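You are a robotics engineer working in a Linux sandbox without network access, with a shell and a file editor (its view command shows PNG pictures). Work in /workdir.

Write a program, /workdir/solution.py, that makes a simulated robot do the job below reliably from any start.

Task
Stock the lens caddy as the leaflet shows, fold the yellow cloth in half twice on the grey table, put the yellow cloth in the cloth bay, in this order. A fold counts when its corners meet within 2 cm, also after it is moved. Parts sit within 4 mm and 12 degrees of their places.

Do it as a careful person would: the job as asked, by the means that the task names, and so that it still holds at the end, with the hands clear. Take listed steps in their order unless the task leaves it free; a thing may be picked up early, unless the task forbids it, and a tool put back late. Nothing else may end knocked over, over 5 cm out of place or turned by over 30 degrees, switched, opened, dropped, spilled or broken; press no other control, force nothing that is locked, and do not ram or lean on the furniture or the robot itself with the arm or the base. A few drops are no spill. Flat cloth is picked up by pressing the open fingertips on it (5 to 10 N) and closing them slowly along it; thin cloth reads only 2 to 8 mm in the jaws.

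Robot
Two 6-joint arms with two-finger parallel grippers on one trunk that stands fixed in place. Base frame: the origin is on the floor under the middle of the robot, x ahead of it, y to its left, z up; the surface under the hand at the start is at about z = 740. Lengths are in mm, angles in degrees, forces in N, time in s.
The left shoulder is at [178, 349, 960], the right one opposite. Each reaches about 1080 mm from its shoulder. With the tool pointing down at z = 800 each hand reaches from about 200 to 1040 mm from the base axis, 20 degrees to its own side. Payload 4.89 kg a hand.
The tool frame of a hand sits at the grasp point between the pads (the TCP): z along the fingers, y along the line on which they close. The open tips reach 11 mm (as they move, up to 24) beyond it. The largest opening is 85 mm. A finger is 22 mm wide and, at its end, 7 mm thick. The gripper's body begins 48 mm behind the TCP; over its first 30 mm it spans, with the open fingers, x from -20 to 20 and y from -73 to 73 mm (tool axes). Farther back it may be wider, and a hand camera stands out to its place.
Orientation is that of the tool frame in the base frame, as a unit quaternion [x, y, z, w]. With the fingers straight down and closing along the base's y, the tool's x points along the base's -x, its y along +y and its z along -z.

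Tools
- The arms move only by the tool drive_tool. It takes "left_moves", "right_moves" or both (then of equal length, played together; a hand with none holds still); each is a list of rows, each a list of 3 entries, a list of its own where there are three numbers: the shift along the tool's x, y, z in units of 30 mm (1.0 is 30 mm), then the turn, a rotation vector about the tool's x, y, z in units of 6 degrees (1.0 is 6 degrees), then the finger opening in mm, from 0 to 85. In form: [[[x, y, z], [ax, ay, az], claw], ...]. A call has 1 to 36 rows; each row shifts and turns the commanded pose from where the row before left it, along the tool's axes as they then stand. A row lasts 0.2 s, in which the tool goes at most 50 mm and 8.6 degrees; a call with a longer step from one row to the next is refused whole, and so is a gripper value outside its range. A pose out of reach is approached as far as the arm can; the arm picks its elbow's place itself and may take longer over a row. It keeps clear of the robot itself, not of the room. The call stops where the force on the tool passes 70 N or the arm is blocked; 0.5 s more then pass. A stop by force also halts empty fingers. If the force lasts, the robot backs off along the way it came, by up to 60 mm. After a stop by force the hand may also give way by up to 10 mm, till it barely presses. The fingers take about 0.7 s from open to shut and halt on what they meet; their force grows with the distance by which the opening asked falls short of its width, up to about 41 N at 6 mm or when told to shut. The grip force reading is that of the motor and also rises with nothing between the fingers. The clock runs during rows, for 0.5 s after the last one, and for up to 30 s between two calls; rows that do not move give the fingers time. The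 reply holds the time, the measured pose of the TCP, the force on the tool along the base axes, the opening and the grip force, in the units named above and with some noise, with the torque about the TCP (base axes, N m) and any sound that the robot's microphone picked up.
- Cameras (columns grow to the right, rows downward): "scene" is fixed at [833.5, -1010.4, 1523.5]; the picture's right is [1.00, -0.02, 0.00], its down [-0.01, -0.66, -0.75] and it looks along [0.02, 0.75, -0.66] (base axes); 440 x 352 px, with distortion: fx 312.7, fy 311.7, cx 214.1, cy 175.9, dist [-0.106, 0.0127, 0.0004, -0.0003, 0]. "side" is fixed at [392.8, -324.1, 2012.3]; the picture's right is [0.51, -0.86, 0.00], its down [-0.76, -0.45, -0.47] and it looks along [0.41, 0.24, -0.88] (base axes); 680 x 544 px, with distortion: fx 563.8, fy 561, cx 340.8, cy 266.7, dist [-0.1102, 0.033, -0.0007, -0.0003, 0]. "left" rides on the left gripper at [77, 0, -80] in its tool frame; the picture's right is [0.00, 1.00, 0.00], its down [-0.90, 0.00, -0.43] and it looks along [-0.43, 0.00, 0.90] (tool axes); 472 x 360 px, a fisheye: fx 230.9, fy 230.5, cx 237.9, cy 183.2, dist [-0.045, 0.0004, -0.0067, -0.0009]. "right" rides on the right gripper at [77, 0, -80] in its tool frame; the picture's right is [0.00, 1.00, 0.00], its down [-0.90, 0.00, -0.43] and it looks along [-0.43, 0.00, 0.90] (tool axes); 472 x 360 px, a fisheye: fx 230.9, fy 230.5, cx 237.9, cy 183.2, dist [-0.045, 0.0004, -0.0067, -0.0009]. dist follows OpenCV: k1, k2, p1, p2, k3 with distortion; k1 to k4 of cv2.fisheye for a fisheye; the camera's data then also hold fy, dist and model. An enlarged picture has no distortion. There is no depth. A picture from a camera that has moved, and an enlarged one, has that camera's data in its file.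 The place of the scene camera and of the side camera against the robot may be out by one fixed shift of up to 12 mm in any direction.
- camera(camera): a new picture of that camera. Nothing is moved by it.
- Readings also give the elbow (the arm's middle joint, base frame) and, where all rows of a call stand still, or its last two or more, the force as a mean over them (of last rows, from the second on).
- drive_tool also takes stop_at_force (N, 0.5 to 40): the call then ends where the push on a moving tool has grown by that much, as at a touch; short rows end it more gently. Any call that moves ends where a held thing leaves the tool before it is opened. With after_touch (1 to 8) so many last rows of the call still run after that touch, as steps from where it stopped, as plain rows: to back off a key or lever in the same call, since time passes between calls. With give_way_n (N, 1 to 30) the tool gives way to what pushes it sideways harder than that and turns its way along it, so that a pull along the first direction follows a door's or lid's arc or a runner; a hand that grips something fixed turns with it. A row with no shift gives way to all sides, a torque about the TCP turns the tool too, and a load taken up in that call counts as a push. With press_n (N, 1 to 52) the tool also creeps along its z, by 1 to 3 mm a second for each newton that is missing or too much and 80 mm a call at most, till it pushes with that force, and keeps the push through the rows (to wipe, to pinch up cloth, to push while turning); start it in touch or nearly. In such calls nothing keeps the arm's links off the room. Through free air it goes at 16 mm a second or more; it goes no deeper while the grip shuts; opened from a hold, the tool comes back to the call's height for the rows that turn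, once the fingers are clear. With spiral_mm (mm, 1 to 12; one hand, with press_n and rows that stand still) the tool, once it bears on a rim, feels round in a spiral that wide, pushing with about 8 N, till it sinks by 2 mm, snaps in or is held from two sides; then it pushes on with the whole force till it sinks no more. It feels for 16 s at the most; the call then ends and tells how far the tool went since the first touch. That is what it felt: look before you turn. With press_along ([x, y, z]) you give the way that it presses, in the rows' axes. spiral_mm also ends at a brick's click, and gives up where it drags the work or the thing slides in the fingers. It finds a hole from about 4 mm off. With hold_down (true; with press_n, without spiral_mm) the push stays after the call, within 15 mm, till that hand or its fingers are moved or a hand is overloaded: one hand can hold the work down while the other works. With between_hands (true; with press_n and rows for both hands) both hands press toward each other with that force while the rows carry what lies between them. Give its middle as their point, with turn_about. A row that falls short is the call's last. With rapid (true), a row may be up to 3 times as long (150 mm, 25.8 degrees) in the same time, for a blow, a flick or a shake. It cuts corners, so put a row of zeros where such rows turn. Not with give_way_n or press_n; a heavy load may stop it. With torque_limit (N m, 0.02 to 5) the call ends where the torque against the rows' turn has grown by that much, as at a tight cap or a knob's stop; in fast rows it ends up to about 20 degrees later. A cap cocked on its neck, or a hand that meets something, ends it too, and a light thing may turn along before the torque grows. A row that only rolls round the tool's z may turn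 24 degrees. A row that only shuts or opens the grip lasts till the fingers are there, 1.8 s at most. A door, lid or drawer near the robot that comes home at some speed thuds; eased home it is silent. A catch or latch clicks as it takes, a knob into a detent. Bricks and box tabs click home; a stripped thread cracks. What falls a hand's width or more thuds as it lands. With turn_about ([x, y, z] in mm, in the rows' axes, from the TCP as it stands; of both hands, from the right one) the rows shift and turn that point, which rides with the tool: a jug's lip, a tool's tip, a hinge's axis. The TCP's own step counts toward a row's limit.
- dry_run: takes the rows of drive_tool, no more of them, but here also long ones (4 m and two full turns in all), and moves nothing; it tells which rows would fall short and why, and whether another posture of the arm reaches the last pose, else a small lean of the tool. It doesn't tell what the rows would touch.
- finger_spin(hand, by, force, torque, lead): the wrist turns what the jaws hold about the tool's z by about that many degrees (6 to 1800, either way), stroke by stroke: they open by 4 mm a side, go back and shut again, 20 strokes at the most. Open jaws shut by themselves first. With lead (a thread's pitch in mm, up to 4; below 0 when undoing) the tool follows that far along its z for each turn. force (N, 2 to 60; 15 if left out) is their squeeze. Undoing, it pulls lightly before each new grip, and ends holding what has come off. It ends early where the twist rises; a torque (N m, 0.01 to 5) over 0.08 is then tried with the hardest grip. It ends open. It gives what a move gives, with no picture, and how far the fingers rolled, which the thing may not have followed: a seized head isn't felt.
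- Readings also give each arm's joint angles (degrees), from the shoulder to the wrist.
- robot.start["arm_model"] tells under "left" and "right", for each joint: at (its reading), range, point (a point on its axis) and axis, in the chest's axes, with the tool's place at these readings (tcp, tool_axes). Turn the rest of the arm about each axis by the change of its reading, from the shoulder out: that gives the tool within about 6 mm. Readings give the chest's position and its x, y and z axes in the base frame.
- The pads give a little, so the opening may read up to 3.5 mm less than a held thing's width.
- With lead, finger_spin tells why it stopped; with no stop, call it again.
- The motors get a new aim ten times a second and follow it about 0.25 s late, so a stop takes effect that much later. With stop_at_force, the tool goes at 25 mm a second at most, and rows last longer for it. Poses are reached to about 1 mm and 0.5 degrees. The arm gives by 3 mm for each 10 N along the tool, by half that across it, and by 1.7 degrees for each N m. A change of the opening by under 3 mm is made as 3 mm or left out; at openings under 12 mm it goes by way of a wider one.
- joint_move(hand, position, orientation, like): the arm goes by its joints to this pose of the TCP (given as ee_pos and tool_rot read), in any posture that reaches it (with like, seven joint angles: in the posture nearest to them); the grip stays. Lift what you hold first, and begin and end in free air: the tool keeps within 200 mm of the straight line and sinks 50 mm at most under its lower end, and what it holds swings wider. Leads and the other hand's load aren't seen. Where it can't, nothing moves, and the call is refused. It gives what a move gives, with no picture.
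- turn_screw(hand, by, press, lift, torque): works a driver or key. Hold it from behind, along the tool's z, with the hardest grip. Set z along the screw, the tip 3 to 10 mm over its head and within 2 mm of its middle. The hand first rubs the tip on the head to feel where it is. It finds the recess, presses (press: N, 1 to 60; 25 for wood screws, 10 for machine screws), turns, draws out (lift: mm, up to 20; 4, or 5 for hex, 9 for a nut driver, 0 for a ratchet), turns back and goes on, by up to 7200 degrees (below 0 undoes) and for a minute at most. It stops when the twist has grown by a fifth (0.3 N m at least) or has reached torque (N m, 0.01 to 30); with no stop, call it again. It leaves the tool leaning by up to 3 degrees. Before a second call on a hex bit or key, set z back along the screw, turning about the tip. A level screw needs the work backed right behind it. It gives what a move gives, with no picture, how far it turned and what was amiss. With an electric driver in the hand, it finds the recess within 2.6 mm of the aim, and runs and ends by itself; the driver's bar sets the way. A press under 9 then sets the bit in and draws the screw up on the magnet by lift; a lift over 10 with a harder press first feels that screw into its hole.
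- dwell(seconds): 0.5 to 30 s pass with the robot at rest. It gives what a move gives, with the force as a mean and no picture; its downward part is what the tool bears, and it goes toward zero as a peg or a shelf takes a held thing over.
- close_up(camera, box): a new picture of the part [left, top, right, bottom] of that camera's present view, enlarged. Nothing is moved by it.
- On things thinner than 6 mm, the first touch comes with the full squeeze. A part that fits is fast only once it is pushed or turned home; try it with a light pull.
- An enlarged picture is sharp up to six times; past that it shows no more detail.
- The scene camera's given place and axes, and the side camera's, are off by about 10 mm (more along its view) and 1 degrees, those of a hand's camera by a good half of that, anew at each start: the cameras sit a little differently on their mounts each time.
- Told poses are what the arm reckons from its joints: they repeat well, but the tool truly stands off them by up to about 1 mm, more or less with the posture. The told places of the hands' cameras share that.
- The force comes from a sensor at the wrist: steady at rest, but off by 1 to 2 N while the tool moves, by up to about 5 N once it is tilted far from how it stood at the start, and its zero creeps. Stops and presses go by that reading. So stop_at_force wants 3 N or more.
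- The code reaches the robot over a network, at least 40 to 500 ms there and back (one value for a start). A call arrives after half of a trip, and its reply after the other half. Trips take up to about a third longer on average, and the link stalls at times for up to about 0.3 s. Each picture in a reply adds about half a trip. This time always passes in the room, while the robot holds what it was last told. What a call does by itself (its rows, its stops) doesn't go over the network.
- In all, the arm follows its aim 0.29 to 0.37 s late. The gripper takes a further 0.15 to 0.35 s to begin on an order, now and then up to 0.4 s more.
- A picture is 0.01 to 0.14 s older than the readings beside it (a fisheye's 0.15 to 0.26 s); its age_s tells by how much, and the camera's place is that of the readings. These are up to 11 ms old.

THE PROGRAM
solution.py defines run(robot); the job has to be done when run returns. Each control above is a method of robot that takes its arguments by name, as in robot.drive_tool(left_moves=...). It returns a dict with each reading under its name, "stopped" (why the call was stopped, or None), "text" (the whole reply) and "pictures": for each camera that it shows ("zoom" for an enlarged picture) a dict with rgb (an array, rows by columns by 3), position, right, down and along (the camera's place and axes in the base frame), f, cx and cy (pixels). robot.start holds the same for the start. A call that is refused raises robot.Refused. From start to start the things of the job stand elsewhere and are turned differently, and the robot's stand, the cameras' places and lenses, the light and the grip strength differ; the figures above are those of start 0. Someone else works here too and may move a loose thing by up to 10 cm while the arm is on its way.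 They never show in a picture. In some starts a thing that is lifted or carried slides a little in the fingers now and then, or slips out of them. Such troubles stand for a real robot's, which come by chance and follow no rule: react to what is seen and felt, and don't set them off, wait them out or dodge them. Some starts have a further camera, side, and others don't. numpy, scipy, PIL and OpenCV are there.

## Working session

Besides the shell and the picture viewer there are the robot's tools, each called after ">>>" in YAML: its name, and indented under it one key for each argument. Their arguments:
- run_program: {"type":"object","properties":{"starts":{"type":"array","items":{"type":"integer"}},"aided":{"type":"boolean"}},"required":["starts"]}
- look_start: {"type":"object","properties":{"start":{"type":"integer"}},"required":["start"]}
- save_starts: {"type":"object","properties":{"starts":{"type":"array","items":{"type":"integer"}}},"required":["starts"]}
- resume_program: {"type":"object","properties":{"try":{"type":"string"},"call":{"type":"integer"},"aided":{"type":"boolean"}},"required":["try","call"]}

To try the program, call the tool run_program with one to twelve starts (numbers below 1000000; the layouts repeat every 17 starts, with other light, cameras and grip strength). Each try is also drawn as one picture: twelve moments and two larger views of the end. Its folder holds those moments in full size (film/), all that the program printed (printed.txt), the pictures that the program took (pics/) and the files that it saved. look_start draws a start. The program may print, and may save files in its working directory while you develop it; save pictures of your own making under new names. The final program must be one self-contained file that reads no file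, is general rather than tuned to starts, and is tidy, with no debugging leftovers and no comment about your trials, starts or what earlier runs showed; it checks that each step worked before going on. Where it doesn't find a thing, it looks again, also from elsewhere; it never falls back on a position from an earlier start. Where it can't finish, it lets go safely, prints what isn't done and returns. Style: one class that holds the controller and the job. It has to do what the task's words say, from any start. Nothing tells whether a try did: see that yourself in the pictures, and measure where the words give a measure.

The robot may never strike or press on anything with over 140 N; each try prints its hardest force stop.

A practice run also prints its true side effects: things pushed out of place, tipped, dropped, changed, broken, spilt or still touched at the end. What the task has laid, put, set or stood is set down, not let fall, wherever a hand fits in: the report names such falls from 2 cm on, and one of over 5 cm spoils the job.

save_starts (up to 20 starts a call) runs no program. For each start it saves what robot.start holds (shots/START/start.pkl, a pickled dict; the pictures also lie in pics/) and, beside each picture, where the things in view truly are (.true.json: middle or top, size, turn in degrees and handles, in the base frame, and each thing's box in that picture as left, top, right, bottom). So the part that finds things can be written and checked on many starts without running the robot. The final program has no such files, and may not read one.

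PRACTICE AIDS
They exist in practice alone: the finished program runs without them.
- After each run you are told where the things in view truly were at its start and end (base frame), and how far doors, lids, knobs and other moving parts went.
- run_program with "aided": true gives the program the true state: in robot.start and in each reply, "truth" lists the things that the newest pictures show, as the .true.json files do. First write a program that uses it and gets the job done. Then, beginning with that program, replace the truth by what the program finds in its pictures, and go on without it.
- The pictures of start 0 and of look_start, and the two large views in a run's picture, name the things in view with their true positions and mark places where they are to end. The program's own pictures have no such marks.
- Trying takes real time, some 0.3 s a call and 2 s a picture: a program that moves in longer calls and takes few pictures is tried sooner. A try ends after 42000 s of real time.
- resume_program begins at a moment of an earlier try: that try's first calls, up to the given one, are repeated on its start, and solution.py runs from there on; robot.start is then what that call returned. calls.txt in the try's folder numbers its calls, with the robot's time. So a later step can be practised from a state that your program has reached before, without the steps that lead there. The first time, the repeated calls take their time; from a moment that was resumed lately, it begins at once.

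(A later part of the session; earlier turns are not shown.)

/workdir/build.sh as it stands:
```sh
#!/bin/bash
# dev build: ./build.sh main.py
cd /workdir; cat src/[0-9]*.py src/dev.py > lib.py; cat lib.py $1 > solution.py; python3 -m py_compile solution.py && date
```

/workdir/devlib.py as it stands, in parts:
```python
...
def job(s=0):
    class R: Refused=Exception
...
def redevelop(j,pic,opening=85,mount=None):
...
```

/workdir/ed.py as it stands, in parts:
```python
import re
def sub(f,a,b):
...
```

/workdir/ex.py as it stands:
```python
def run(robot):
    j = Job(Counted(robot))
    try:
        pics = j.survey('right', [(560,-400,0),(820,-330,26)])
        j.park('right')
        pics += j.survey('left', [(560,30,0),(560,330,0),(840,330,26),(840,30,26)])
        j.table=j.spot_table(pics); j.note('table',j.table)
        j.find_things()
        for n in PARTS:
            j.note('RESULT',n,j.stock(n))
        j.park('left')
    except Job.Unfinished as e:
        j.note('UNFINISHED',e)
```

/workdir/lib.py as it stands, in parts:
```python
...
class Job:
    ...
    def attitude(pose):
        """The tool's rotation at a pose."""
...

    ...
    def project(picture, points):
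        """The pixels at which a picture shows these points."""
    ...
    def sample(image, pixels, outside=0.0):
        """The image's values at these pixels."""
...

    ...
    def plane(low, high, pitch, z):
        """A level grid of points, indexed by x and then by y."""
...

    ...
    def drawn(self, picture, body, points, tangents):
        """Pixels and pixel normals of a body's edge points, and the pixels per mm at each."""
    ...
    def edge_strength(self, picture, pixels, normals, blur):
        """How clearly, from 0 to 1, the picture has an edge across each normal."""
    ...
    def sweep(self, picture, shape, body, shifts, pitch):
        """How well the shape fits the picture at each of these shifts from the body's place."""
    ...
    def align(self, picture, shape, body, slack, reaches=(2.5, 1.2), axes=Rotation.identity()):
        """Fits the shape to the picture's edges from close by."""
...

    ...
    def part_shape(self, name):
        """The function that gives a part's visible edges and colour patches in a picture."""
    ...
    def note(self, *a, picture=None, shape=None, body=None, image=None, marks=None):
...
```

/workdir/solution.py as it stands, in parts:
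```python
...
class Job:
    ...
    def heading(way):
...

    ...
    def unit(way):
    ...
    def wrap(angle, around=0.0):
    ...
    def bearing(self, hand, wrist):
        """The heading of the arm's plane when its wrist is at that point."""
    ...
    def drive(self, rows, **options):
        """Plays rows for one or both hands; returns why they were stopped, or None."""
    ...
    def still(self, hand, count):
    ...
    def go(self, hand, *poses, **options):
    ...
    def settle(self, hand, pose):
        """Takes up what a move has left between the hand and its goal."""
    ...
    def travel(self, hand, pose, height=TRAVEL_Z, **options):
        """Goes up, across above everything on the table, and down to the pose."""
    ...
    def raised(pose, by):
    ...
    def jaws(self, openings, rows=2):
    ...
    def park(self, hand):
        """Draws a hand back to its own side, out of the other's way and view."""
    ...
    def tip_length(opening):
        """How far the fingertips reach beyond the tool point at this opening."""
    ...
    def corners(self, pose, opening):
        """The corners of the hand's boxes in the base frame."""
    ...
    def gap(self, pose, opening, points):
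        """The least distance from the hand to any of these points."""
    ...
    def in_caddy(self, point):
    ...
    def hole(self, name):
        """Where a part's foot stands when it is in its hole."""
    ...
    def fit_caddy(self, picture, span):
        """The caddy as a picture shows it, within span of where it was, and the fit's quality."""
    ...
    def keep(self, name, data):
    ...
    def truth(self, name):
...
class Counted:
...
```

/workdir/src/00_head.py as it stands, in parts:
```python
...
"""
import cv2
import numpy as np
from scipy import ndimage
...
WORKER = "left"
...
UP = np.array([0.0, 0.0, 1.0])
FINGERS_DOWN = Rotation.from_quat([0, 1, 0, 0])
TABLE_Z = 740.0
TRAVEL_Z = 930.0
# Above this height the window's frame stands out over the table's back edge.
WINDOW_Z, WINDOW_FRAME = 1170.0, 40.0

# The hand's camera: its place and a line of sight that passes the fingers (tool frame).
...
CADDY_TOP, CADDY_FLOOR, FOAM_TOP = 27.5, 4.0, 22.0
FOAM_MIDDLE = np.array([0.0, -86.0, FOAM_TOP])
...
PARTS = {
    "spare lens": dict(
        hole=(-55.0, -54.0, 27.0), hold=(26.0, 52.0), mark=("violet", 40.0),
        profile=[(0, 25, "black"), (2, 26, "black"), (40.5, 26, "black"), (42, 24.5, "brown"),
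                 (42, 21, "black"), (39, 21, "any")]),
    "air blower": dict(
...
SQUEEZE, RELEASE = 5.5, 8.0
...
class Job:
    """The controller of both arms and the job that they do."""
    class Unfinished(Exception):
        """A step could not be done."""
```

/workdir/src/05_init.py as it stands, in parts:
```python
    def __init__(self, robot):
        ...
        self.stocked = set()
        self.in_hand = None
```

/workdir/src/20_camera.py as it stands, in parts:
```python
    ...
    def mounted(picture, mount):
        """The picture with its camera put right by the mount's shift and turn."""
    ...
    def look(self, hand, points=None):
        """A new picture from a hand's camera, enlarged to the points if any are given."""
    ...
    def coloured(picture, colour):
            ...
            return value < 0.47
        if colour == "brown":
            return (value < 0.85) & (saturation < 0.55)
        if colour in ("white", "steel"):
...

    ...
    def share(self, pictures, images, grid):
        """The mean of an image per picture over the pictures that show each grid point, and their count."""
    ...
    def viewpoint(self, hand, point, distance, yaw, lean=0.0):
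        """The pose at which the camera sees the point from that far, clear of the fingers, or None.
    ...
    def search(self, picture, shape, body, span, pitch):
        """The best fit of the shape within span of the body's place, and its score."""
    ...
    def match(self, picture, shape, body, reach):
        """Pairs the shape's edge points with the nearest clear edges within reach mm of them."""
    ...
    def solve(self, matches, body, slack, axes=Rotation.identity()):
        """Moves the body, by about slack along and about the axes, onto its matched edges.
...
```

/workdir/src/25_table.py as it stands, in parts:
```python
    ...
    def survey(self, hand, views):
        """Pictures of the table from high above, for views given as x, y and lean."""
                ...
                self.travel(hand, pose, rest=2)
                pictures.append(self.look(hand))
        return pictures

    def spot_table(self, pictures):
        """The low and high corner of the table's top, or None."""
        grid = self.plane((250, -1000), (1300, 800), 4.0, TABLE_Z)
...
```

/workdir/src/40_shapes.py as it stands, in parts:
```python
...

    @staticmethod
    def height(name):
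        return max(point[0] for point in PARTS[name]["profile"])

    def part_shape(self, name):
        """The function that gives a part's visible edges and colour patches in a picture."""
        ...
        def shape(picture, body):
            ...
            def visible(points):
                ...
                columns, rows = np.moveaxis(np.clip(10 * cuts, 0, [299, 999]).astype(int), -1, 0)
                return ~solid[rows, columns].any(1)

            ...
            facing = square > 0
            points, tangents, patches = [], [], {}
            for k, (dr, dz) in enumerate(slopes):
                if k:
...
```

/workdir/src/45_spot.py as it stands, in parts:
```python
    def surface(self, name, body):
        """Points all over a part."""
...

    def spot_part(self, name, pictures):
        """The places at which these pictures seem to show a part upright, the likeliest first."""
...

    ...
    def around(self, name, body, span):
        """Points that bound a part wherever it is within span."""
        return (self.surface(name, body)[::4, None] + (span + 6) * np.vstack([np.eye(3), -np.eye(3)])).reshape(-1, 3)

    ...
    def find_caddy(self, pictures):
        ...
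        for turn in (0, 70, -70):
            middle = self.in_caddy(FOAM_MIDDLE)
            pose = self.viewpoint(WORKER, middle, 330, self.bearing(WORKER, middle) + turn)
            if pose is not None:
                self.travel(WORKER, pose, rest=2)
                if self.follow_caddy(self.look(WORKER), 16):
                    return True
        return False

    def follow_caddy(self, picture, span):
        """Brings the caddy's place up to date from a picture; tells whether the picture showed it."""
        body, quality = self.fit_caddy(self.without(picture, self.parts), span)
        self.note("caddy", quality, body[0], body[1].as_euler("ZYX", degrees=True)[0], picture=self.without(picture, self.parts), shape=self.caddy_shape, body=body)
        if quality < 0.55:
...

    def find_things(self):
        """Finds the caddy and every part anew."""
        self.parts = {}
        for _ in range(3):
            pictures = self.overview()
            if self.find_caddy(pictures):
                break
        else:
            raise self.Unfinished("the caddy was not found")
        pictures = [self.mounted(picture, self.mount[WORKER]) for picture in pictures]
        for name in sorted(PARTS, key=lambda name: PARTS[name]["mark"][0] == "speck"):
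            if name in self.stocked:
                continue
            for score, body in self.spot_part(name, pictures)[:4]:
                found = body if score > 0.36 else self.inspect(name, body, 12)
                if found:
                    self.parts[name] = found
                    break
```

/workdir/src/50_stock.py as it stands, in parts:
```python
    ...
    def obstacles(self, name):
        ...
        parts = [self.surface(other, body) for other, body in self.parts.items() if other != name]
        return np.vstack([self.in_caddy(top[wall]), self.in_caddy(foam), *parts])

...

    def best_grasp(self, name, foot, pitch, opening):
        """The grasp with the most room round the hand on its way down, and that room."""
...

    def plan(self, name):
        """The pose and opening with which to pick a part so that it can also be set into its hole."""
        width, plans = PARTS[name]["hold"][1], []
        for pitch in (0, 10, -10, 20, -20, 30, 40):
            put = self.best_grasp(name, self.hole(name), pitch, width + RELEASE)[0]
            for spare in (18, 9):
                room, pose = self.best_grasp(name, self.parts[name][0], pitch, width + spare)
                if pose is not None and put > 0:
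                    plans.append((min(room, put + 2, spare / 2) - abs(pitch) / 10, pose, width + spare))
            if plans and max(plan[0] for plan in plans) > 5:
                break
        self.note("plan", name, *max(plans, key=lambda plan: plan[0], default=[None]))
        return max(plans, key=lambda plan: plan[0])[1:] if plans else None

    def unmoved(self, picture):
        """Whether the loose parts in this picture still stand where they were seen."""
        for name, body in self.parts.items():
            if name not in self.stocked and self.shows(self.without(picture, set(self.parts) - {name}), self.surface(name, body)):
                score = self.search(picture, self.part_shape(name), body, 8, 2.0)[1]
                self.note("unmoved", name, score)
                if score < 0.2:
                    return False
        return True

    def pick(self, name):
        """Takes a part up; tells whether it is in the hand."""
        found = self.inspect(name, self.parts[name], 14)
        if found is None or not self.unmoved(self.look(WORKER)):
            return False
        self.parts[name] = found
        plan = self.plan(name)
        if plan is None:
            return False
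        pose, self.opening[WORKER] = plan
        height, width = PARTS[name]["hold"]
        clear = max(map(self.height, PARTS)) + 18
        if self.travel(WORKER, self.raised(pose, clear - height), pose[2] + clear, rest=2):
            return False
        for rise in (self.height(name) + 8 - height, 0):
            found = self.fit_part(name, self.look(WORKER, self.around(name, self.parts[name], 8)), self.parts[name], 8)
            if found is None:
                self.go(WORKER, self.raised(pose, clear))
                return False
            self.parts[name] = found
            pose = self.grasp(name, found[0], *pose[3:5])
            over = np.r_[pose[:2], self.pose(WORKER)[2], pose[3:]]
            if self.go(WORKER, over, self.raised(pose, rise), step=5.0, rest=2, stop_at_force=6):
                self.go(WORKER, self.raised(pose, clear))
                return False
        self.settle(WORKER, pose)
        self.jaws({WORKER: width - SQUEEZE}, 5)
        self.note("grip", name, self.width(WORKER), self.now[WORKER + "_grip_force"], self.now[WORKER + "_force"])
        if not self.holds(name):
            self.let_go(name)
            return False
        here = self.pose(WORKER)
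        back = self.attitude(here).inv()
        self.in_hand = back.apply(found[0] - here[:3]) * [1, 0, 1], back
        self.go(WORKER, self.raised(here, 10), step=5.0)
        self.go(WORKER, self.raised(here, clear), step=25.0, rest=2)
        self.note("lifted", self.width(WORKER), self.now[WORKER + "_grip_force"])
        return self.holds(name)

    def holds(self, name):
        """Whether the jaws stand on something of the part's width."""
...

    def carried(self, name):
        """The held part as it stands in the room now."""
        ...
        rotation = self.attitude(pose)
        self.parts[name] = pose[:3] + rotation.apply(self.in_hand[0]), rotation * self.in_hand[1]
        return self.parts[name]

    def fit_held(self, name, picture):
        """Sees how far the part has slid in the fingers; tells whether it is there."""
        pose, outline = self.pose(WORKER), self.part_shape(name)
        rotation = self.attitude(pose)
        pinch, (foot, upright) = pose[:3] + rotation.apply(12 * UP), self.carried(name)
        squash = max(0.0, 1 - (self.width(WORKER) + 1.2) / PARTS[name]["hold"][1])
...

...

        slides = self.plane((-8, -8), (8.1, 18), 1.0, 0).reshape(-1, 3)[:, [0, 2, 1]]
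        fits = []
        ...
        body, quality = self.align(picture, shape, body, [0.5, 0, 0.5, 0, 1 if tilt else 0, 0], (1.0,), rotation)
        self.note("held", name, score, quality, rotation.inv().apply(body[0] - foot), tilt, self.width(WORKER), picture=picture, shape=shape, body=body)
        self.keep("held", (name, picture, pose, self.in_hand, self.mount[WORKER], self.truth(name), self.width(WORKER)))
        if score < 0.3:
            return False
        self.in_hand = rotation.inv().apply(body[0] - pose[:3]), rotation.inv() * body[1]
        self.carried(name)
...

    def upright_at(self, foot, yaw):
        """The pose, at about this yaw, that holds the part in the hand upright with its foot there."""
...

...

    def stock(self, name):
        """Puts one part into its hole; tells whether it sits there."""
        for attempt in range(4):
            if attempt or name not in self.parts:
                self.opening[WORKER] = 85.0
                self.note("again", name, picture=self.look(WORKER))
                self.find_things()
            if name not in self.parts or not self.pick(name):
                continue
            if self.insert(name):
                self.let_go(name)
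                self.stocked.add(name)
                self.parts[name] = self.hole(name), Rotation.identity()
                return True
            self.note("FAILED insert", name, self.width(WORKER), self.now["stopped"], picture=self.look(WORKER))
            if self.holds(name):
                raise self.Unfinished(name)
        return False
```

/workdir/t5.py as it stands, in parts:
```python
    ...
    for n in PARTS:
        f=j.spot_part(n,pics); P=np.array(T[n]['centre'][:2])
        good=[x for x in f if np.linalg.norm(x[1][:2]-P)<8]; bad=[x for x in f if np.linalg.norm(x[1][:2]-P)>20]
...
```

```bash
cd /workdir && cat > t10.py <<'E'
from devlib import *
ims=[]
for s in (0,5,1,2,4):
    j=job(s); fs=[pickle.load(open(f,'rb')) for f in sorted(glob.glob(f'runs/009_start{s}/k*held.pkl'))][:2]
    for n,pic,pose,inh,m,t in fs:
        pic=redevelop(j,pic,mount=m); R=j.attitude(pose); inh=fs[0][3]; body=pose[:3]+R.apply(inh[0]+([0,0,6] if s==5 else 0)),R*inh[1]
        x=R.apply([1,0,0]); x=x*[1,1,0]
        r=np.arange(-30,-14,1.); P=body[0]+42*body[1].apply(UP)+r[:,None]*x
        print(s,pic.get('model','zoom')[:4],j.sample(pic['hsv'],j.project(pic,P))[:,2].round(2))
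        r=np.arange(16,30,1.); P=body[0]+42*body[1].apply(UP)+r[:,None]*x
        if s<2: print('    near',j.sample(pic['hsv'],j.project(pic,P))[:,2].round(2))
E
python3 t10.py
```

```text
0 fish [0.89 0.89 0.9  0.91 0.89 0.73 0.44 0.3  0.29 0.23 0.11 0.07 0.07 0.06 0.05 0.11]
    near [0.01 0.02 0.02 0.01 0.01 0.15 0.27 0.27 0.28 0.37 0.54 0.34 0.22 0.25]
0 zoom [1.53 1.49 1.48 1.51 1.52 1.35 0.51 0.51 0.51 0.5  0.23 0.26 0.25 0.12 0.1  0.11]
    near [0.02 0.03 0.01 0.03 0.02 0.14 0.55 0.58 0.57 0.66 1.12 0.48 0.45 0.52]
5 fish [1.09 1.09 1.08 1.08 1.04 0.85 0.6  0.5  0.46 0.35 0.16 0.05 0.05 0.09 0.24 0.47]
5 zoom [0.94 0.96 0.99 1.01 1.05 0.87 0.85 0.85 0.84 0.27 0.23 0.22 0.07 0.08 0.2  0.95]
1 fish [0.88 0.88 0.88 0.87 0.85 0.77 0.59 0.4  0.3  0.24 0.18 0.12 0.09 0.08 0.08 0.14]
    near [0.02 0.01 0.01 0.02 0.02 0.1  0.25 0.28 0.27 0.36 0.51 0.46 0.3  0.39]
1 zoom [1.29 1.3  1.28 1.27 1.27 1.25 1.27 1.21 0.54 0.55 0.54 0.38 0.32 0.33 0.24 0.15]
    near [0.04 0.05 0.04 0.05 0.18 0.53 0.54 0.54 0.74 1.16 0.6  0.46 0.53 0.61]
2 fish [0.97 0.98 0.98 0.99 0.96 0.81 0.59 0.48 0.44 0.34 0.17 0.06 0.04 0.04 0.08 0.23]
2 zoom [2.14 2.03 1.78 1.43 1.29 1.2  0.95 0.83 0.83 0.75 0.69 0.67 0.58 0.21 0.21 0.16]
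4 fish [1.09 1.1  1.1  1.06 0.94 0.75 0.59 0.53 0.44 0.28 0.12 0.07 0.08 0.12 0.26 0.51]
4 zoom [1.95 1.79 1.41 1.26 1.06 0.83 0.75 0.77 0.76 0.75 0.75 0.75 0.28 0.21 0.19 0.08]
```

```bash
cd /workdir && sed -i 's/(39, 21, "any")/(38, 21, "any")/' src/00_head.py && ./build.sh ex.py; python3 t9.py | sed 's/  */ /g' | grep -E "lens'"; cat > t10.py <<'E'
from devlib import *
for s in (0,2,4):
    j=job(s); fs=[pickle.load(open(f,'rb')) for f in sorted(glob.glob(f'runs/009_start{s}/k*held.pkl'))][:2]
    for n,pic,pose,inh,m,t in fs:
        pic=redevelop(j,pic,mount=m); R=j.attitude(pose); inh=fs[0][3]
        for d in ([0,0,0],[-3.3,0,5.7]):
            body=pose[:3]+R.apply(inh[0]+d),R*inh[1]; pts,tg,_=j.part_shape(n)(pic,body); px,no,sc=j.drawn(pic,body,pts,tg)
            e=j.edge_strength(pic,px,no,.5*np.median(sc)); op=j.sample(pic['open'],px)>.99; side=(inh[1].apply(pts)[:,0]>0)
            key=np.c_[pts[:,2].round(),np.hypot(*pts[:,:2].T).round(),side]; ring=np.abs(tg[:,2])<.1
            print(s,d[2],[(k.astype(int).tolist(),int((m:=(key==k).all(1)&op&ring).sum()),round(float(e[m].mean()),2)) for k in np.unique(key[ring&op],axis=0)],e[~ring&op].mean().round(2))
E
python3 t10.py | sed 's/, /,/g'
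```

```text
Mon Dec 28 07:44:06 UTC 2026
('spare lens', 'f') score 0.62 0.67 dx [-0.1 -1.5 -1.3 -1.2 -1.7] dz [0.5 1.4 0.3 0.9 1.2] tilts 0 pert 0.2
('spare lens', 'z') score 0.63 0.68 dx [-2.6 -0.2 -0.7 -0.6 -0.7 -0.6 -0.4 -2.9 -3.5 -3.5] dz [ 5.7 -0.7 -0.8 -0.6 -0.7 -0.1 -0.2 4.8 4.5 4.8] tilts 0 pert 5.7
0 0 [([2,26,1],14,0.44),([38,21,0],17,0.74),([38,21,1],1,0.88),([40,26,0],4,0.91),([42,21,0],17,0.86),([42,21,1],14,0.91),([42,24,0],14,0.91),([42,24,1],9,0.67),([42,25,1],1,0.81)] 0.68
0 5.7 [([2,26,1],14,0.55),([38,21,0],18,0.84),([38,21,1],4,0.75),([40,26,0],5,0.5),([42,21,0],18,0.74),([42,21,1],17,0.89),([42,24,0],15,0.72),([42,24,1],11,0.49),([42,25,1],1,0.82)] 0.63
0 0 [([2,26,1],14,0.64),([38,21,0],17,0.85),([40,26,0],4,0.9),([42,21,0],17,0.83),([42,21,1],14,0.9),([42,24,0],14,0.9),([42,24,1],9,0.66),([42,25,1],1,0.76)] 0.62
0 5.7 [([2,26,1],14,0.62),([38,21,0],18,0.86),([38,21,1],4,0.66),([40,26,0],5,0.24),([42,21,0],18,0.85),([42,21,1],17,0.89),([42,24,0],15,0.62),([42,24,1],11,0.44),([42,25,1],1,0.77)] 0.53
2 0 [([2,26,1],14,0.58),([38,21,0],16,0.74),([38,21,1],2,0.89),([40,26,0],4,0.79),([42,21,0],17,0.9),([42,21,1],15,0.88),([42,24,0],13,0.79),([42,24,1],9,0.16),([42,25,1],1,0.47)] 0.82
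2 5.7 [([2,26,1],14,0.68),([38,21,0],17,0.8),([38,21,1],4,0.85),([40,26,0],5,0.46),([42,21,0],17,0.61),([42,21,1],16,0.87),([42,24,0],15,0.77),([42,24,1],11,0.16),([42,25,1],1,0.51)] 0.68
2 0 [([2,26,1],14,0.59),([38,21,0],17,0.71),([38,21,1],2,0.91),([40,26,0],4,0.83),([42,21,0],17,0.9),([42,21,1],15,0.88),([42,24,0],13,0.78),([42,24,1],10,0.42),([42,25,1],1,0.56)] 0.74
2 5.7 [([2,26,1],14,0.62),([38,21,0],18,0.83),([38,21,1],4,0.63),([40,26,0],5,0.37),([42,21,0],17,0.84),([42,21,1],17,0.82),([42,24,0],15,0.71),([42,24,1],11,0.34),([42,25,1],1,0.65)] 0.65
4 0 [([2,26,1],13,0.48),([38,21,0],17,0.82),([38,21,1],3,0.85),([40,26,0],5,0.77),([42,21,0],17,0.91),([42,21,1],14,0.87),([42,24,0],13,0.77),([42,24,1],10,0.36),([42,25,1],1,0.51)] 0.67
4 5.7 [([2,26,1],14,0.7),([38,21,0],17,0.67),([38,21,1],5,0.78),([40,26,0],6,0.72),([42,21,0],17,0.74),([42,21,1],19,0.86),([42,24,0],15,0.81),([42,24,1],10,0.28),([42,25,1],1,0.44)] 0.69
4 0 [([2,26,1],14,0.66),([38,21,0],17,0.85),([38,21,1],4,0.89),([40,26,0],6,0.63),([42,21,0],17,0.9),([42,21,1],14,0.87),([42,24,0],13,0.47),([42,24,1],10,0.47),([42,25,1],1,0.63)] 0.75
4 5.7 [([2,26,1],14,0.69),([38,21,0],17,0.7),([38,21,1],4,0.58),([40,26,0],6,0.55),([42,21,0],17,0.82),([42,21,1],19,0.84),([42,24,0],15,0.78),([42,24,1],11,0.41),([42,25,1],1,0.57)] 0.63
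```

```bash
cd /workdir && python3 - <<'E'
from ed import *
s=open('src/50_stock.py').read()
a=s.index('        slides = self.plane((-8, -8)'); b=s.index('        self.note("held"')
s=s[:a]+'''        slides = self.plane((-8, -8), (8.1, 18), 1.0, 0)[..., [0, 2, 1]]
        fits = []
        for tilt in (0, -6, 6, -12, 12, -18, 18):
            swing = Rotation.from_rotvec(rotation.apply([0, tilt, 0]), degrees=True)
            start = pinch + swing.apply(foot - pinch), swing * upright
            scores = self.sweep(picture, shape, start, rotation.apply(slides.reshape(-1, 3)), 1.0)
            scores = scores.reshape(slides.shape[:2])
            peaks = scores == ndimage.maximum_filter(scores, 4)
            for slide in slides[peaks][np.argsort(-scores[peaks])[:1 if tilt else 4]]:
                body = start[0] + rotation.apply(slide), start[1]
                body, quality = self.align(picture, shape, body, [0.5, 0, 0.5, 0, 1 if tilt else 0, 0], (1.0,), rotation)
                score = self.sweep(picture, shape, body, np.zeros((1, 3)), 0.5)[0] + quality / 3
                fits.append((score - 0.004 * np.linalg.norm(slide) - (0.07 + 0.003 * abs(tilt) if tilt else 0), quality, tilt, body))
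        score, quality, tilt, body = max(fits, key=lambda fit: fit[0])
'''+s[b:]
s=s.replace('if score < 0.3:\n            return False\n        self.in_hand','if score < 0.45:\n            return False\n        self.in_hand')
open('src/50_stock.py','w').write(s)
E
./build.sh ex.py; python3 t9.py | sed 's/  */ /g'
```

```text
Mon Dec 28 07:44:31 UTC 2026
('air blower', 'f') score 0.68 0.75 dx [ 1. -1.4 0.2 0.1 2.1] dz [-1.3 1. 0.1 -0.7 -2.9] tilts 0 pert 2.2
('air blower', 'z') score 0.74 0.81 dx [-0.1 -0.6 -0.8 -0.7 -0.2 -0.9 -0.9 -1. -0.5 -0.1] dz [-0.2 0.9 0. 0.8 -0.1 0.1 0.1 0.3 -0.9 -0.4] tilts 0 pert 0.2
('inspection torch', 'f') score 0.67 0.78 dx [ 0. -1.8] dz [-0.2 1.4] tilts 0 pert 0.1
('inspection torch', 'z') score 0.77 0.84 dx [-0.7 -0.2 -0.5] dz [-0.5 -0.6 -0.7] tilts 0 pert 2.7
('lens brush', 'f') score 0.69 0.72 dx [-0.7 -0.4 -0.7] dz [-0.5 -0.3 -0.1] tilts 0 pert 2.2
('lens brush', 'z') score 0.71 0.73 dx [-1.2 -1.2 -0.8 -1.2 -0.2 0.1] dz [-0.6 -0.2 -0. 0.5 -0.7 -1.2] tilts 0 pert 1.1
('lens fluid bottle', 'f') score 0.94 0.96 dx [-1.3 -0.4 -0.5 0.1] dz [-0.6 -0.2 -0.7 -0.5] tilts 0 pert 0.2
('lens fluid bottle', 'z') score 0.94 1.01 dx [-0.7 -0.9 -0.8 -0.1 -0.5 -0.8 -0.5 -1.1] dz [-0.8 -0.4 -0.1 -1.2 -0.5 -1. -0.3 -0.5] tilts 0 pert 0.4
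('spare lens', 'f') score 0.82 0.87 dx [-0.1 -1.5 -1.3 -1.2 -1.7] dz [0.5 1.4 0.3 0.9 1.2] tilts 0 pert 4.9
('spare lens', 'z') score 0.82 0.91 dx [-0.2 -0.2 -0.7 -0.6 -0.7 -0.6 -0.4 -0.5 -0.3 -0.3] dz [ 0.3 -0.7 -0.8 -0.6 -0.7 -0.1 -0.2 -0.3 -1.8 -1.2] tilts 0 pert 1.2
('swab tube', 'f') score 0.9 0.94 dx [-1.2 -0.5 -0.4 -0.4] dz [ 0.2 -0.6 0.6 -0.7] tilts 0 pert 0.4
('swab tube', 'z') score 0.82 0.9 dx [-0.2 -1.3 -0.3 -0.2 -0.4 -0.5 -0.3 -1. ] dz [-0.4 0.7 -0.5 -1.3 -0.4 0.2 -1. -0.5] tilts 0 pert 0.6
('wipes tin', 'f') score 0.79 0.83 dx [-0.6 -0.1 -1. 0. -0.9] dz [-0. 0. 0.1 0.1 -0.4] tilts 0 pert 0.4
('wipes tin', 'z') score 0.85 0.91 dx [-0.6 -0.9 -1.1 -0.4 -1.2 -0.5 -0.1 -1.2 -0.8 -0.6] dz [-0.3 -0.3 0.3 -0.2 -1. -0.5 -0.5 -0.5 0.2 -0.5] tilts 0 pert 0.3
```

```bash
cd /workdir && python3 - <<'E'
from ed import *
sub('00_head.py','mark=("violet", 40.0)','mark=("dusky", 32.0)')
sub('20_camera.py','''    @staticmethod
    def coloured(picture, colour):''','''    def coloured(self, picture, colour):''')
sub('20_camera.py','''        if colour == "brown":
''','''        if colour == "dusky":
            return (value < 0.34) | self.coloured(picture, "violet")
        if colour == "brown":
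''')
sub('40_shapes.py','''            points, tangents, patches = [], [], {}
''','''            sunk = self.caddy is not None and max(self.ground(body[0]), body[0][2]) < TABLE_Z + 2 * CADDY_FLOOR
            foam = FOAM_TOP - CADDY_FLOOR + 1 if sunk and self.ground(body[0]) > TABLE_Z and self.tilt(body) < 15 else -1
            points, tangents, patches = [], [], {}
''')
sub('40_shapes.py','return ~solid[rows, columns].any(1)','return ~solid[rows, columns].any(1) & (points[:, 2] > foam)')
sub('40_shapes.py','''    def part_shape(self, name):''','''    @staticmethod
    def tilt(body):
        return np.degrees(np.arccos(np.clip(body[1].apply(UP)[2], -1, 1)))

    def part_shape(self, name):''')
sub('25_table.py','''                pictures.append(self.look(hand))
''','''                pictures.append(self.look(hand))
                if self.held:
                    self.carried()
                    pictures[-1] = self.without(pictures[-1], [self.held])
''')
sub('05_init.py','''        self.in_hand = None
''','''        self.held = None
        self.in_hand = None
        self.heap = np.zeros((0, 3))
''')
put('spot_part','''
    def hints(self, name, pictures, level, count):
        """The places on a level over the table at which the pictures agree on a part's telling colour."""
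        colour = PARTS[name]["mark"][0]
        grid = self.plane(self.table[0], self.table[1], 4.0, TABLE_Z + level)
        hint = self.share(pictures, [self.coloured(picture, colour) for picture in pictures], grid)[0]
        hint = ndimage.gaussian_filter(hint, 1.5) - 0.7 * ndimage.gaussian_filter(hint, 9.0)
        for other, body in self.parts.items():
            middle = body[0] + body[1].apply(self.height(other) / 2 * UP)
            hint[np.linalg.norm(grid[..., :2] - middle[:2], axis=-1) < PARTS[other]["hole"][2] + 8] = 0
        hint[grid[..., 1] < self.table[1][1] - 900] = 0
        peaks = (hint == ndimage.maximum_filter(hint, 7)) & (hint > 0.1)
        return grid[peaks][np.argsort(-hint[peaks])[:4 * count if colour == "speck" else count]]

    def rate(self, name, pictures, bodies, span, pitch):
        """Shifts each guess at a part to where the pictures together fit it best; the best first, with scores."""
        shifts = self.plane((-span, -span), (span + 0.1, span + 0.1), pitch, 0).reshape(-1, 3)
        shape, found = self.part_shape(name), []
        for body in bodies:
            views = [picture for picture in pictures if self.shows(picture, body[0] + body[1].apply(30 * UP))]
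            views = sorted(views, key=lambda picture: np.linalg.norm(picture["eye"] - body[0]))[:4]
            if views:
                scores = sum(self.sweep(picture, shape, body, shifts, pitch) for picture in views) / (len(views) + 0.4)
                found.append((scores.max(), (body[0] + shifts[scores.argmax()], body[1])))
        return sorted(found, key=lambda entry: -entry[0])

    def resting(self, name, mark, heading, tilt):
        """A part tilted towards a heading, with its mark over this place and its lowest point on the ground."""
        rotation = Rotation.from_euler("ZY", [heading, tilt], degrees=True)
        foot = mark - rotation.apply(PARTS[name]["mark"][1] * UP)
        points = self.surface(name, (foot, rotation))
        lowest = points[points[:, 2].argmin()]
        return foot + (self.ground(mark if tilt % 90 == 0 else lowest) - lowest[2]) * UP, rotation

    def spot_part(self, name, pictures):
        """A part that stands upright, or None."""
        places = self.hints(name, pictures, PARTS[name]["mark"][1], 6)
        found = self.rate(name, pictures, [self.resting(name, place, 0, 0) for place in places], 12, 3.0)
        self.note("spot", name, [(round(float(s), 2), b[0].round().tolist()) for s, b in found[:3]])
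        for score, body in found[:4]:
            body = body if score > 0.45 else score > 0.2 and self.inspect(name, body, 12)
            if body:
                return body
        return None

    def spot_fallen(self, name, pictures):
        """A part that lies, leans or stands on its head, or None."""
        radius = PARTS[name]["hole"][2]
        places = [*self.hints(name, pictures, radius + 3, 3), *self.hints(name, pictures, FOAM_TOP + radius, 2)]
        guesses = [self.resting(name, place, heading, 90) for place in places for heading in range(0, 360, 20)]
        guesses += [self.resting(name, place, 0, tilt) for place in places for tilt in (0, 180)]
        tried = []
        for score, body in self.rate(name, pictures, guesses, 16, 4.0):
            mark = body[0] + body[1].apply(PARTS[name]["mark"][1] * UP)
            if len(tried) < 3 and score > 0.08 and all(np.linalg.norm(mark - other) > 50 for other in tried):
                tried.append(mark)
                self.note("fallen?", name, score, body[0], body[1].apply(UP))
                found = self.inspect_fallen(name, mark)
                if found:
                    return found
        return None

    def inspect_fallen(self, name, mark):
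        """Looks from three sides at a part that may lie in any way near a place."""
        pictures = []
        for turn, lean in ((0, 0), (70, 22), (-70, 22)):
            if self.go_see(mark, 280, turn, lean):
                pictures.append(self.without(self.look(WORKER, mark + 105 * AROUND), set(self.parts) - {name}))
        ways = [(heading, 90) for heading in range(0, 360, 10)] + [(0, 0), (0, 180)]
        ways += [(heading, tilt) for tilt in (15, 32, 50, 65, 78, 102, 115, 130) for heading in range(0, 360, 20)]
        guesses = [self.resting(name, mark, *way) for way in ways]
        guesses += [(foot + lift * UP, rotation) for foot, rotation in guesses[:36] for lift in (-18, 10, 20)]
        shape, fits = self.part_shape(name), []
        for _, body in self.rate(name, pictures, guesses, 16, 4.0)[:10]:
            for reach in (5.0, 3.0, 1.5, 1.0):
                matches = [self.match(picture, shape, body, reach) for picture in pictures]
                body, quality = self.solve(matches, body, [5, 5, 5, 8, 8, 0], body[1])
            fits += [(score * quality, body) for score, _ in self.rate(name, pictures, [body], 0, 1.5)]
        score, body = max(fits, key=lambda fit: fit[0], default=(0, None))
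        for picture in pictures[:3] if body else ():
            self.note("fallen", name, score, body[0], body[1].apply(UP), picture=picture, shape=shape, body=body)
        return body if score > 0.22 else None
''')
put('inspect','''
    def go_see(self, point, distance, turn, lean):
        """Brings the working hand's camera to bear on a point; tells whether it could."""
        for more in range(0, 150, 25):
            pose = self.viewpoint(WORKER, point, distance + more, self.bearing(WORKER, point) + turn, lean)
            if pose is not None:
                return not self.travel(WORKER, pose, rest=2)
        return False

    def inspect(self, name, body, span):
        """Looks closely, from one side after another, for an upright part near a place."""
        for turn in (0, 60, -60):
            if self.go_see(body[0] + 30 * UP, 250, turn, 25):
                found = self.fit_part(name, self.look(WORKER, self.around(name, body, span)), body, span)
                if found:
                    return found
        return None
''')
sub('45_spot.py','(span + 6) * np.vstack([np.eye(3), -np.eye(3)]))','(span + 6) * AROUND)')
sub('00_head.py','''FINGERS_DOWN =''','''AROUND = np.vstack([np.eye(3), -np.eye(3)])
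FINGERS_DOWN =''')
sub('45_spot.py','''            middle = self.in_caddy(FOAM_MIDDLE)
            pose = self.viewpoint(WORKER, middle, 330, self.bearing(WORKER, middle) + turn)
            if pose is not None:
                self.travel(WORKER, pose, rest=2)
                if self.follow_caddy(self.look(WORKER), 16):
                    return True
''','''            if self.go_see(self.in_caddy(FOAM_MIDDLE), 330, turn, 0) and self.follow_caddy(self.look(WORKER), 16):
                return True
''')
sub('45_spot.py','''        body, quality = self.fit_caddy(self.without(picture, self.parts), span)
''','''        if self.held:
            self.carried()
        body, quality = self.fit_caddy(self.without(picture, self.parts), span)
''')
put('find_things','''
    def find_things(self):
        """Finds the caddy, the cloth and every loose part anew."""
        self.parts = {}
        for _ in range(3):
            pictures = self.overview()
            if self.find_caddy(pictures):
                break
        else:
            raise self.Unfinished("the caddy was not found")
        pictures = [self.mounted(picture, self.mount[WORKER]) for picture in pictures]
        grid = self.plane(self.table[0], self.table[1], 8.0, TABLE_Z + 20)
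        yellow = self.share(pictures, [self.coloured(picture, "yellow") for picture in pictures], grid)[0]
        self.heap = grid[ndimage.binary_opening(yellow > 0.5, iterations=2)]
        for spot in (self.spot_part, self.spot_fallen):
            for name in sorted(PARTS, key=lambda name: PARTS[name]["mark"][0] == "speck"):
                body = name not in self.parts and spot(name, pictures)
                if body:
                    self.parts[name] = body
''')
s=open('src/50_stock.py').read()
s=s.replace('self.carried(name)','self.carried()').replace('''    def carried(self, name):''','''    def carried(self):''').replace('''        self.parts[name] = pose[:3] + rotation.apply(self.in_hand[0]), rotation * self.in_hand[1]
        return self.parts[name]''','''        self.parts[self.held] = pose[:3] + rotation.apply(self.in_hand[0]), rotation * self.in_hand[1]
        return self.parts[self.held]''')
s=s.replace('np.vstack([self.in_caddy(top[wall]), self.in_caddy(foam), *parts])','np.vstack([self.in_caddy(top[wall]), self.in_caddy(foam), self.heap, *parts])')
open('src/50_stock.py','w').write(s)
put('best_grasp','''
    def room(self, pose, opening, points):
        """The room round the working hand on its way down to a pose, up to 12 mm; below zero it can't go there."""
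        way = [self.raised(pose, by) for by in (0, 15, 35, 60, 125)]
        if self.corners(pose, opening)[:, 2].min() < TABLE_Z + 1:
            return -1.0
        if not all(self.fits(WORKER, passed, 0, opening) for passed in way):
            return -1.0
        return min(12.0, *(self.gap(passed, opening, points) for passed in way[:4]))

    def roomiest(self, name, pose_at, opening):
        """Of the poses that a function gives for each yaw, the one with the most room, and that room."""
        place = pose_at(0)[:3]
        points = self.obstacles(name)
        points = points[np.linalg.norm(points[:, :2] - place[:2], axis=1) < 260]
        poses = {turn: pose_at(self.bearing(WORKER, place) + turn) for turn in range(-140, 141, 10)}
        rooms = {turn: self.room(pose, opening, points) - abs(turn) / 100 for turn, pose in poses.items()}
        turn = max(rooms, key=rooms.get)
        return rooms[turn], poses[turn]
''')
put('plan','''
    def plan(self, name):
        """The pose and opening with which to pick a part so that it can also be set into its hole."""
        width, plans = PARTS[name]["hold"][1], []
        for pitch in (0, 10, -10, 20, -20, 30, 40):
            put = self.roomiest(name, lambda yaw: self.grasp(name, self.hole(name), yaw, pitch), width + RELEASE)[0]
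            for spare in (18, 9):
                room, pose = self.roomiest(name, lambda yaw: self.grasp(name, self.parts[name][0], yaw, pitch), width + spare)
                if room > -0.9:
                    plans.append((min(room, put + 2, spare / 2) - abs(pitch) / 10, pose, width + spare))
            if plans and max(plan[0] for plan in plans) > 5:
                break
        self.note("plan", name, *max(plans, key=lambda plan: plan[0], default=[None]))
        return max(plans, key=lambda plan: plan[0])[1:] if plans else None
''')
put('unmoved','''
    def unmoved(self, picture):
        """Whether the loose parts in this picture still are where they were seen."""
        for name, body in self.parts.items():
            clear = self.without(picture, set(self.parts) - {name})
            if name not in self.stocked and self.shows(clear, self.surface(name, body)):
                if self.search(picture, self.part_shape(name), body, 8, 2.0)[1] < 0.2:
                    self.note("moved", name, picture=picture, shape=self.part_shape(name), body=body)
                    return False
        return True
''')
put('pick','''
    def pick(self, name):
        """Takes an upright part up; tells whether it is in the hand."""
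        found = self.inspect(name, self.parts[name], 14)
        if found is None or not self.unmoved(self.look(WORKER)):
            return False
        self.parts[name] = found
        plan = self.plan(name)
        if plan is None:
            return False
        pose, self.opening[WORKER] = plan
        height = PARTS[name]["hold"][0]
        if self.travel(WORKER, self.raised(pose, CARRY - height), pose[2] + CARRY, rest=2):
            return False
        for rise in (self.height(name) + 8 - height, 0):
            found = self.fit_part(name, self.look(WORKER, self.around(name, self.parts[name], 8)), self.parts[name], 8)
            if found is not None:
                self.parts[name] = found
                pose = self.grasp(name, found[0], *pose[3:5])
            if found is None or self.lower(self.raised(pose, rise)) > 2:
                self.go(WORKER, self.raised(pose, CARRY))
                return False
        return self.take(name)

    def lower(self, pose, step=5.0):
        """Brings the working hand over a pose and down to it till it touches; returns the height left."""
        over = np.r_[pose[:2], self.pose(WORKER)[2], pose[3:]]
        self.go(WORKER, over, pose, step=step, rest=2, stop_at_force=6)
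        return self.pose(WORKER)[2] - pose[2]

    def take(self, name):
        """Shuts the fingers on a part and lifts it; tells whether it came along."""
        self.jaws({WORKER: PARTS[name]["hold"][1] - SQUEEZE}, 5)
        self.note("grip", name, self.width(WORKER), self.now[WORKER + "_grip_force"], self.now[WORKER + "_force"])
        here, (foot, rotation) = self.pose(WORKER), self.parts[name]
        back = self.attitude(here).inv()
        axis = self.unit(back.apply(rotation.apply(UP)) * [1, 0, 1])
        swing = Rotation.from_euler("y", np.arctan2(axis[0], axis[2]))
        self.held, self.in_hand = name, (back.apply(foot - here[:3]) * [1, 0, 1], swing)
        if self.holds():
            self.go(WORKER, self.raised(here, 10), step=5.0)
        if self.holds():
            self.go(WORKER, self.raised(here, TABLE_Z + CARRY - min(foot[2], here[2])), step=25.0, rest=2)
        return self.holds()
''')
put('holds','''
    def holds(self):
        """Whether the jaws still stand on the part. If they don't, the hand is opened and drawn up."""
        if self.held and "left the tool" in (self.now["stopped"] or ""):
            self.jaws({WORKER: self.opening[WORKER]}, 4)
        if self.held and not self.opening[WORKER] + 1.0 < self.width(WORKER) < PARTS[self.held]["hold"][1] + 7:
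            self.note("LOST", self.held, self.width(WORKER), self.pose(WORKER))
            self.let_go()
        return self.held is not None
''')
put('let_go','''
    def let_go(self):
        """Opens the fingers a little and draws them straight up."""
        self.jaws({WORKER: max(PARTS[self.held]["hold"][1], self.width(WORKER)) + RELEASE}, 4)
        self.held = None
        here = self.pose(WORKER)
        self.go(WORKER, self.raised(here, max(0.0, TABLE_Z + 165 - here[2])), step=25.0, rest=2)
''')
sub('00_head.py','''TRAVEL_Z = 930.0
''','''TRAVEL_Z = 930.0
# A carried part's foot passes this high over the table: above the tallest part in its hole.
CARRY = 114.0
''')
sub('50_stock.py','''    def fit_held(self, name, picture):
        """Sees how far the part has slid in the fingers; tells whether it is there."""
''','''    def fit_held(self, picture):
        """Sees how far the part has slid in the fingers; tells whether it could be made out."""
        name = self.held
''')
sub('50_stock.py','''        self.keep("held", (name, picture, pose, self.in_hand, self.mount[WORKER], self.truth(name), self.width(WORKER)))
''','')
put('upright_at','''
    def placing(self, foot, yaw, tilt=0.0):
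        """The pose at this yaw that has the held part's foot at a place, upright or at a tilt."""
        axis = self.in_hand[1].apply(UP)
        upright = np.degrees(np.arctan2(-axis[0], -axis[2]))
        pose = np.array([0, 0, 0, yaw, upright - np.sign(upright) * tilt, 0])
        pose[:3] = foot - self.attitude(pose).apply(self.in_hand[0])
        return pose
''')
put('insert','''
    def insert(self):
        """Sets the held part into its hole; tells whether it went home."""
        name = self.held
        for _ in range(2):
            room, pose = self.roomiest(name, lambda yaw: self.placing(self.hole(name), yaw), PARTS[name]["hold"][1] + RELEASE)
            pose = self.raised(pose, CARRY)
            if room < -0.9 or self.travel(WORKER, pose, pose[2], step=30.0, rest=2) or not self.holds():
                return False
            picture = self.look(WORKER)
            self.fit_held(picture)
            if self.follow_caddy(picture, 12):
                break
            self.find_things()
        else:
            return False
        for rise in (FOAM_TOP + 8, FOAM_TOP + 2):
            if self.lower(self.placing(self.hole(name) + rise * UP, pose[3])) > 2:
                self.go(WORKER, self.raised(self.pose(WORKER), 6), rest=2)
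            if not self.holds():
                return False
            view = [self.around(name, self.carried(), 8), self.around(name, (self.hole(name), self.caddy[1]), 30)]
            picture = self.look(WORKER, np.vstack(view))
            self.fit_held(picture)
            if not self.follow_caddy(picture, 4) and not self.follow_caddy(self.look(WORKER), 8):
                return False
        home = self.placing(self.hole(name), pose[3])
        self.settle(WORKER, self.raised(home, FOAM_TOP))
        left = self.lower(self.raised(home, -4), 2.0) - 4
        self.note("insert", name, self.pose(WORKER) - home, self.now[WORKER + "_force"])
        if left > 5 and self.holds():
            down = self.attitude(home).inv().apply(-UP).tolist()
            self.drive({WORKER: self.still(WORKER, 4)}, press_n=9, spiral_mm=4, press_along=down)
            self.note("spiral", self.pose(WORKER) - home)
        return self.holds() and self.pose(WORKER)[2] < home[2] + 7

    def seated(self, name, picture):
        """Whether a picture shows a part sitting upright at the bottom of its hole."""
        shape, home = self.part_shape(name), (self.hole(name), Rotation.identity())
        self.parts[name] = home
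        nearer = [other for other in self.parts if other != name and self.height(other) > self.height(name) - 25]
        clear = self.without(picture, nearer)
        body, quality = self.align(clear, shape, home, [1, 1, 2, 1, 1, 0])
        score = self.sweep(clear, shape, body, np.zeros((1, 3)), 1.5)[0]
        self.note("seated", name, score, quality, body[0] - home[0], self.tilt(body), picture=picture, shape=shape, body=body)
        return quality > 0.55 and score > 0.25 and np.linalg.norm(body[0] - home[0]) < 4 and self.tilt(body) < 8

    def check_seat(self, name):
        """Looks, from one side after another, whether a part sits in its hole, and keeps the count."""
        home = self.hole(name), self.caddy[1]
        self.stocked.discard(name)
        for turn in (0, 90, -90):
            if self.go_see(home[0] + 40 * UP, 240, turn, 15) and self.seated(name, self.look(WORKER, self.around(name, home, 15))):
                self.stocked.add(name)
                return True
        return False

    def set_down(self):
        """Stands the held part on a free place of the table, or lays it there if it can't be turned so far."""
        name, here = self.held, self.pose(WORKER)
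        self.go(WORKER, self.raised(here, max(0.0, TRAVEL_Z - here[2])), step=25.0, rest=2)
        if not self.holds():
            return
        self.fit_held(self.look(WORKER))
        tilt, radius = (0, 0) if abs(self.placing(here[:3], 0)[4]) < 72 else (90, PARTS[name]["hole"][2] - 1)
        places = self.plane(self.table[1] - [np.ptp(self.table[:, 0]) - 70, 680], self.table[1] - 70, 20.0, TABLE_Z).reshape(-1, 3)
        free = np.linalg.norm(places[:, None, :2] - self.obstacles(name)[::3, :2], axis=-1).min(1)
        free *= [self.ground(place) == TABLE_Z for place in places]
        order = np.argsort(np.linalg.norm(places - here[:3], axis=1) / 20 - np.minimum(free, 85))
        options = [self.roomiest(name, lambda yaw: self.placing(place + radius * UP, yaw, tilt), PARTS[name]["hold"][1] + RELEASE)
                   for place in places[order[:24:3]]]
        pose = max(options, key=lambda option: min(option[0], 8))[1]
        self.travel(WORKER, self.raised(pose, CARRY), step=25.0, rest=2)
        if self.holds():
            self.fit_held(self.look(WORKER))
            pose = self.placing(self.carried()[0] * [1, 1, 0] + (TABLE_Z + radius) * UP, pose[3], tilt)
            self.lower(self.raised(pose, 12))
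            self.lower(self.raised(pose, -12), 2.0)
        if self.holds():
            self.note("set down", name, self.carried()[0], self.tilt(self.carried()), self.pose(WORKER))
            self.let_go()

    def take_fallen(self, name):
        """Takes a fallen part up in a way that lets the hand turn it upright; tells whether it is held."""
        body, (height, width) = self.parts[name], PARTS[name]["hold"]
        axis, points, plans = body[1].apply(UP), self.obstacles(name), []
        floor = self.surface(name, body)[:, 2].min() + 2.5
        for yaw in self.wrap(self.heading(axis) + np.arange(0, 360, 30), self.bearing(WORKER, body[0])):
            ahead, aside, up = self.turn(-yaw).apply(axis)
            swing = np.degrees(np.arctan2(ahead, up))
            swing -= 90 * np.sign(swing) * (abs(swing) > 125)
            for pitch, along, spare in product(range(-60, 61, 10), (8, 0, 16), (22, 12)):
                if abs(aside) < 0.1 and -66 < pitch + swing < 52:
                    pose = np.array([0, 0, 0, yaw, pitch, 0], float)
                    pose[:3] = body[0] + (height + along) * axis - self.attitude(pose).apply((self.tip_length(width) - 10) * UP)
                    lift = max(0.0, floor - self.corners(pose, width)[:32, 2].min())
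                    room = self.room(self.raised(pose, lift), width + spare, points)
                    ease = min(room, spare / 2) - max(abs(pitch), abs(pitch + swing)) / 10 - abs(along - 8) / 8
                    plans += [(ease, self.raised(pose, lift), width + spare)] if room >= 0 else []
        self.note("fallen plan", name, *max(plans, key=lambda plan: plan[0], default=[None]))
        if not plans:
            return False
        _, pose, self.opening[WORKER] = max(plans, key=lambda plan: plan[0])
        if self.travel(WORKER, self.raised(pose, CARRY)) or self.lower(pose) > 4:
            self.go(WORKER, self.raised(pose, CARRY))
            return False
        return self.take(name)
''')
put('stock','''
    def stock(self, name):
        """Puts one part into its hole; tells whether it sits there."""
        for attempt in range(7):
            if attempt or name not in self.parts:
                self.opening[WORKER] = 85.0
                self.note("again", name, picture=self.look(WORKER))
                self.find_things()
            if name not in self.parts:
                if attempt > 1:
                    return False
            elif np.linalg.norm(self.parts[name][0] - self.hole(name)) < 6 and self.check_seat(name):
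                return True
            elif self.tilt(self.parts[name]) > 8:
                self.take_fallen(name)
            elif self.pick(name) and self.insert():
                self.let_go()
                if self.check_seat(name):
                    return True
            if self.holds():
                self.set_down()
        return False
''')
sub('00_head.py','import cv2\n','from itertools import product\n\nimport cv2\n')
E
cat > ex.py <<'E'
def run(robot):
    j = Job(Counted(robot))
    try:
        pics = j.survey('right', [(560,-400,0),(820,-330,26)])
        j.park('right')
        pics += j.survey('left', [(560,30,0),(560,330,0),(840,330,26),(840,30,26)])
        j.table=j.spot_table(pics); j.note('table',j.table)
        j.find_things()
        rng=np.random.default_rng(int(j.caddy[0][0]))
        drop=list(rng.choice(list(PARTS),2,replace=False))
        for n in PARTS:
            if n in drop and j.pick(n):
                p=j.pose('left'); q=p.copy(); q[:2]+=(j.hole(n)-p[:3])[:2]*rng.choice([.2,.5,.9]); q[4]+=rng.choice([-12,12])
                j.go('left',q); j.jaws({'left':85.},8); j.held=None; j.note('DROPPED',n); j.parts.pop(n)
            j.note('RESULT',n,j.stock(n))
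        j.park('left')
    except Job.Unfinished as e:
        j.note('UNFINISHED',e)
E
./build.sh ex.py; python3 -m pyflakes solution.py 2>/dev/null | head; sed -i 's/f=j.spot_part(n,pics);/j.caddy=j.spot_caddy(pics); f=j.rate(n,pics,[j.resting(n,p,0,0) for p in j.hints(n,pics,PARTS[n]["mark"][1],6)],12,3.);f=[(a,b[0]) for a,b in f];/' t5.py; python3 t5.py
```

```text
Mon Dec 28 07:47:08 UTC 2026
0 lens 0.55/0.20 blow 0.68/0.00 tin 0.44/0.25 bott 0.54/0.06 tube 0.62/0.00 brus 0.64/0.19 torc 0.73/0.00 4.4 [ 594. -648. 1090.  532.]
3 lens 0.51/0.12 blow 0.70/0.00 tin 0.30/0.22 bott 0.48/0.05 tube 0.55/0.00 brus 0.59/0.23 torc 0.64/0.00 4.6 [ 546. -648. 1046.  536.]
9 lens 0.54/0.22 blow 0.70/0.00 tin 0.52/0.22 bott 0.41/0.05 tube 0.43/0.00 brus 0.45/0.18 torc 0.64/0.00 4.7 [ 450. -800.  942.  384.]
12 lens 0.60/0.17 blow 0.65/0.00 tin 0.55/0.22 bott 0.46/0.06 tube 0.55/0.00 brus 0.62/0.17 torc 0.52/0.00 4.6 [ 546. -800. 1042.  384.]
5 lens 0.65/0.14 blow 0.64/0.00 tin 0.50/0.21 bott 0.38/0.07 tube 0.56/0.00 brus 0.56/0.24 torc 0.68/0.00 4.6 [ 546. -748. 1046.  436.]
7 lens 0.61/0.21 blow 0.57/0.00 tin 0.53/0.26 bott 0.29/0.00 tube 0.43/0.00 brus 0.56/0.20 torc 0.60/0.00 4.4 [ 398. -796.  894.  384.]
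```

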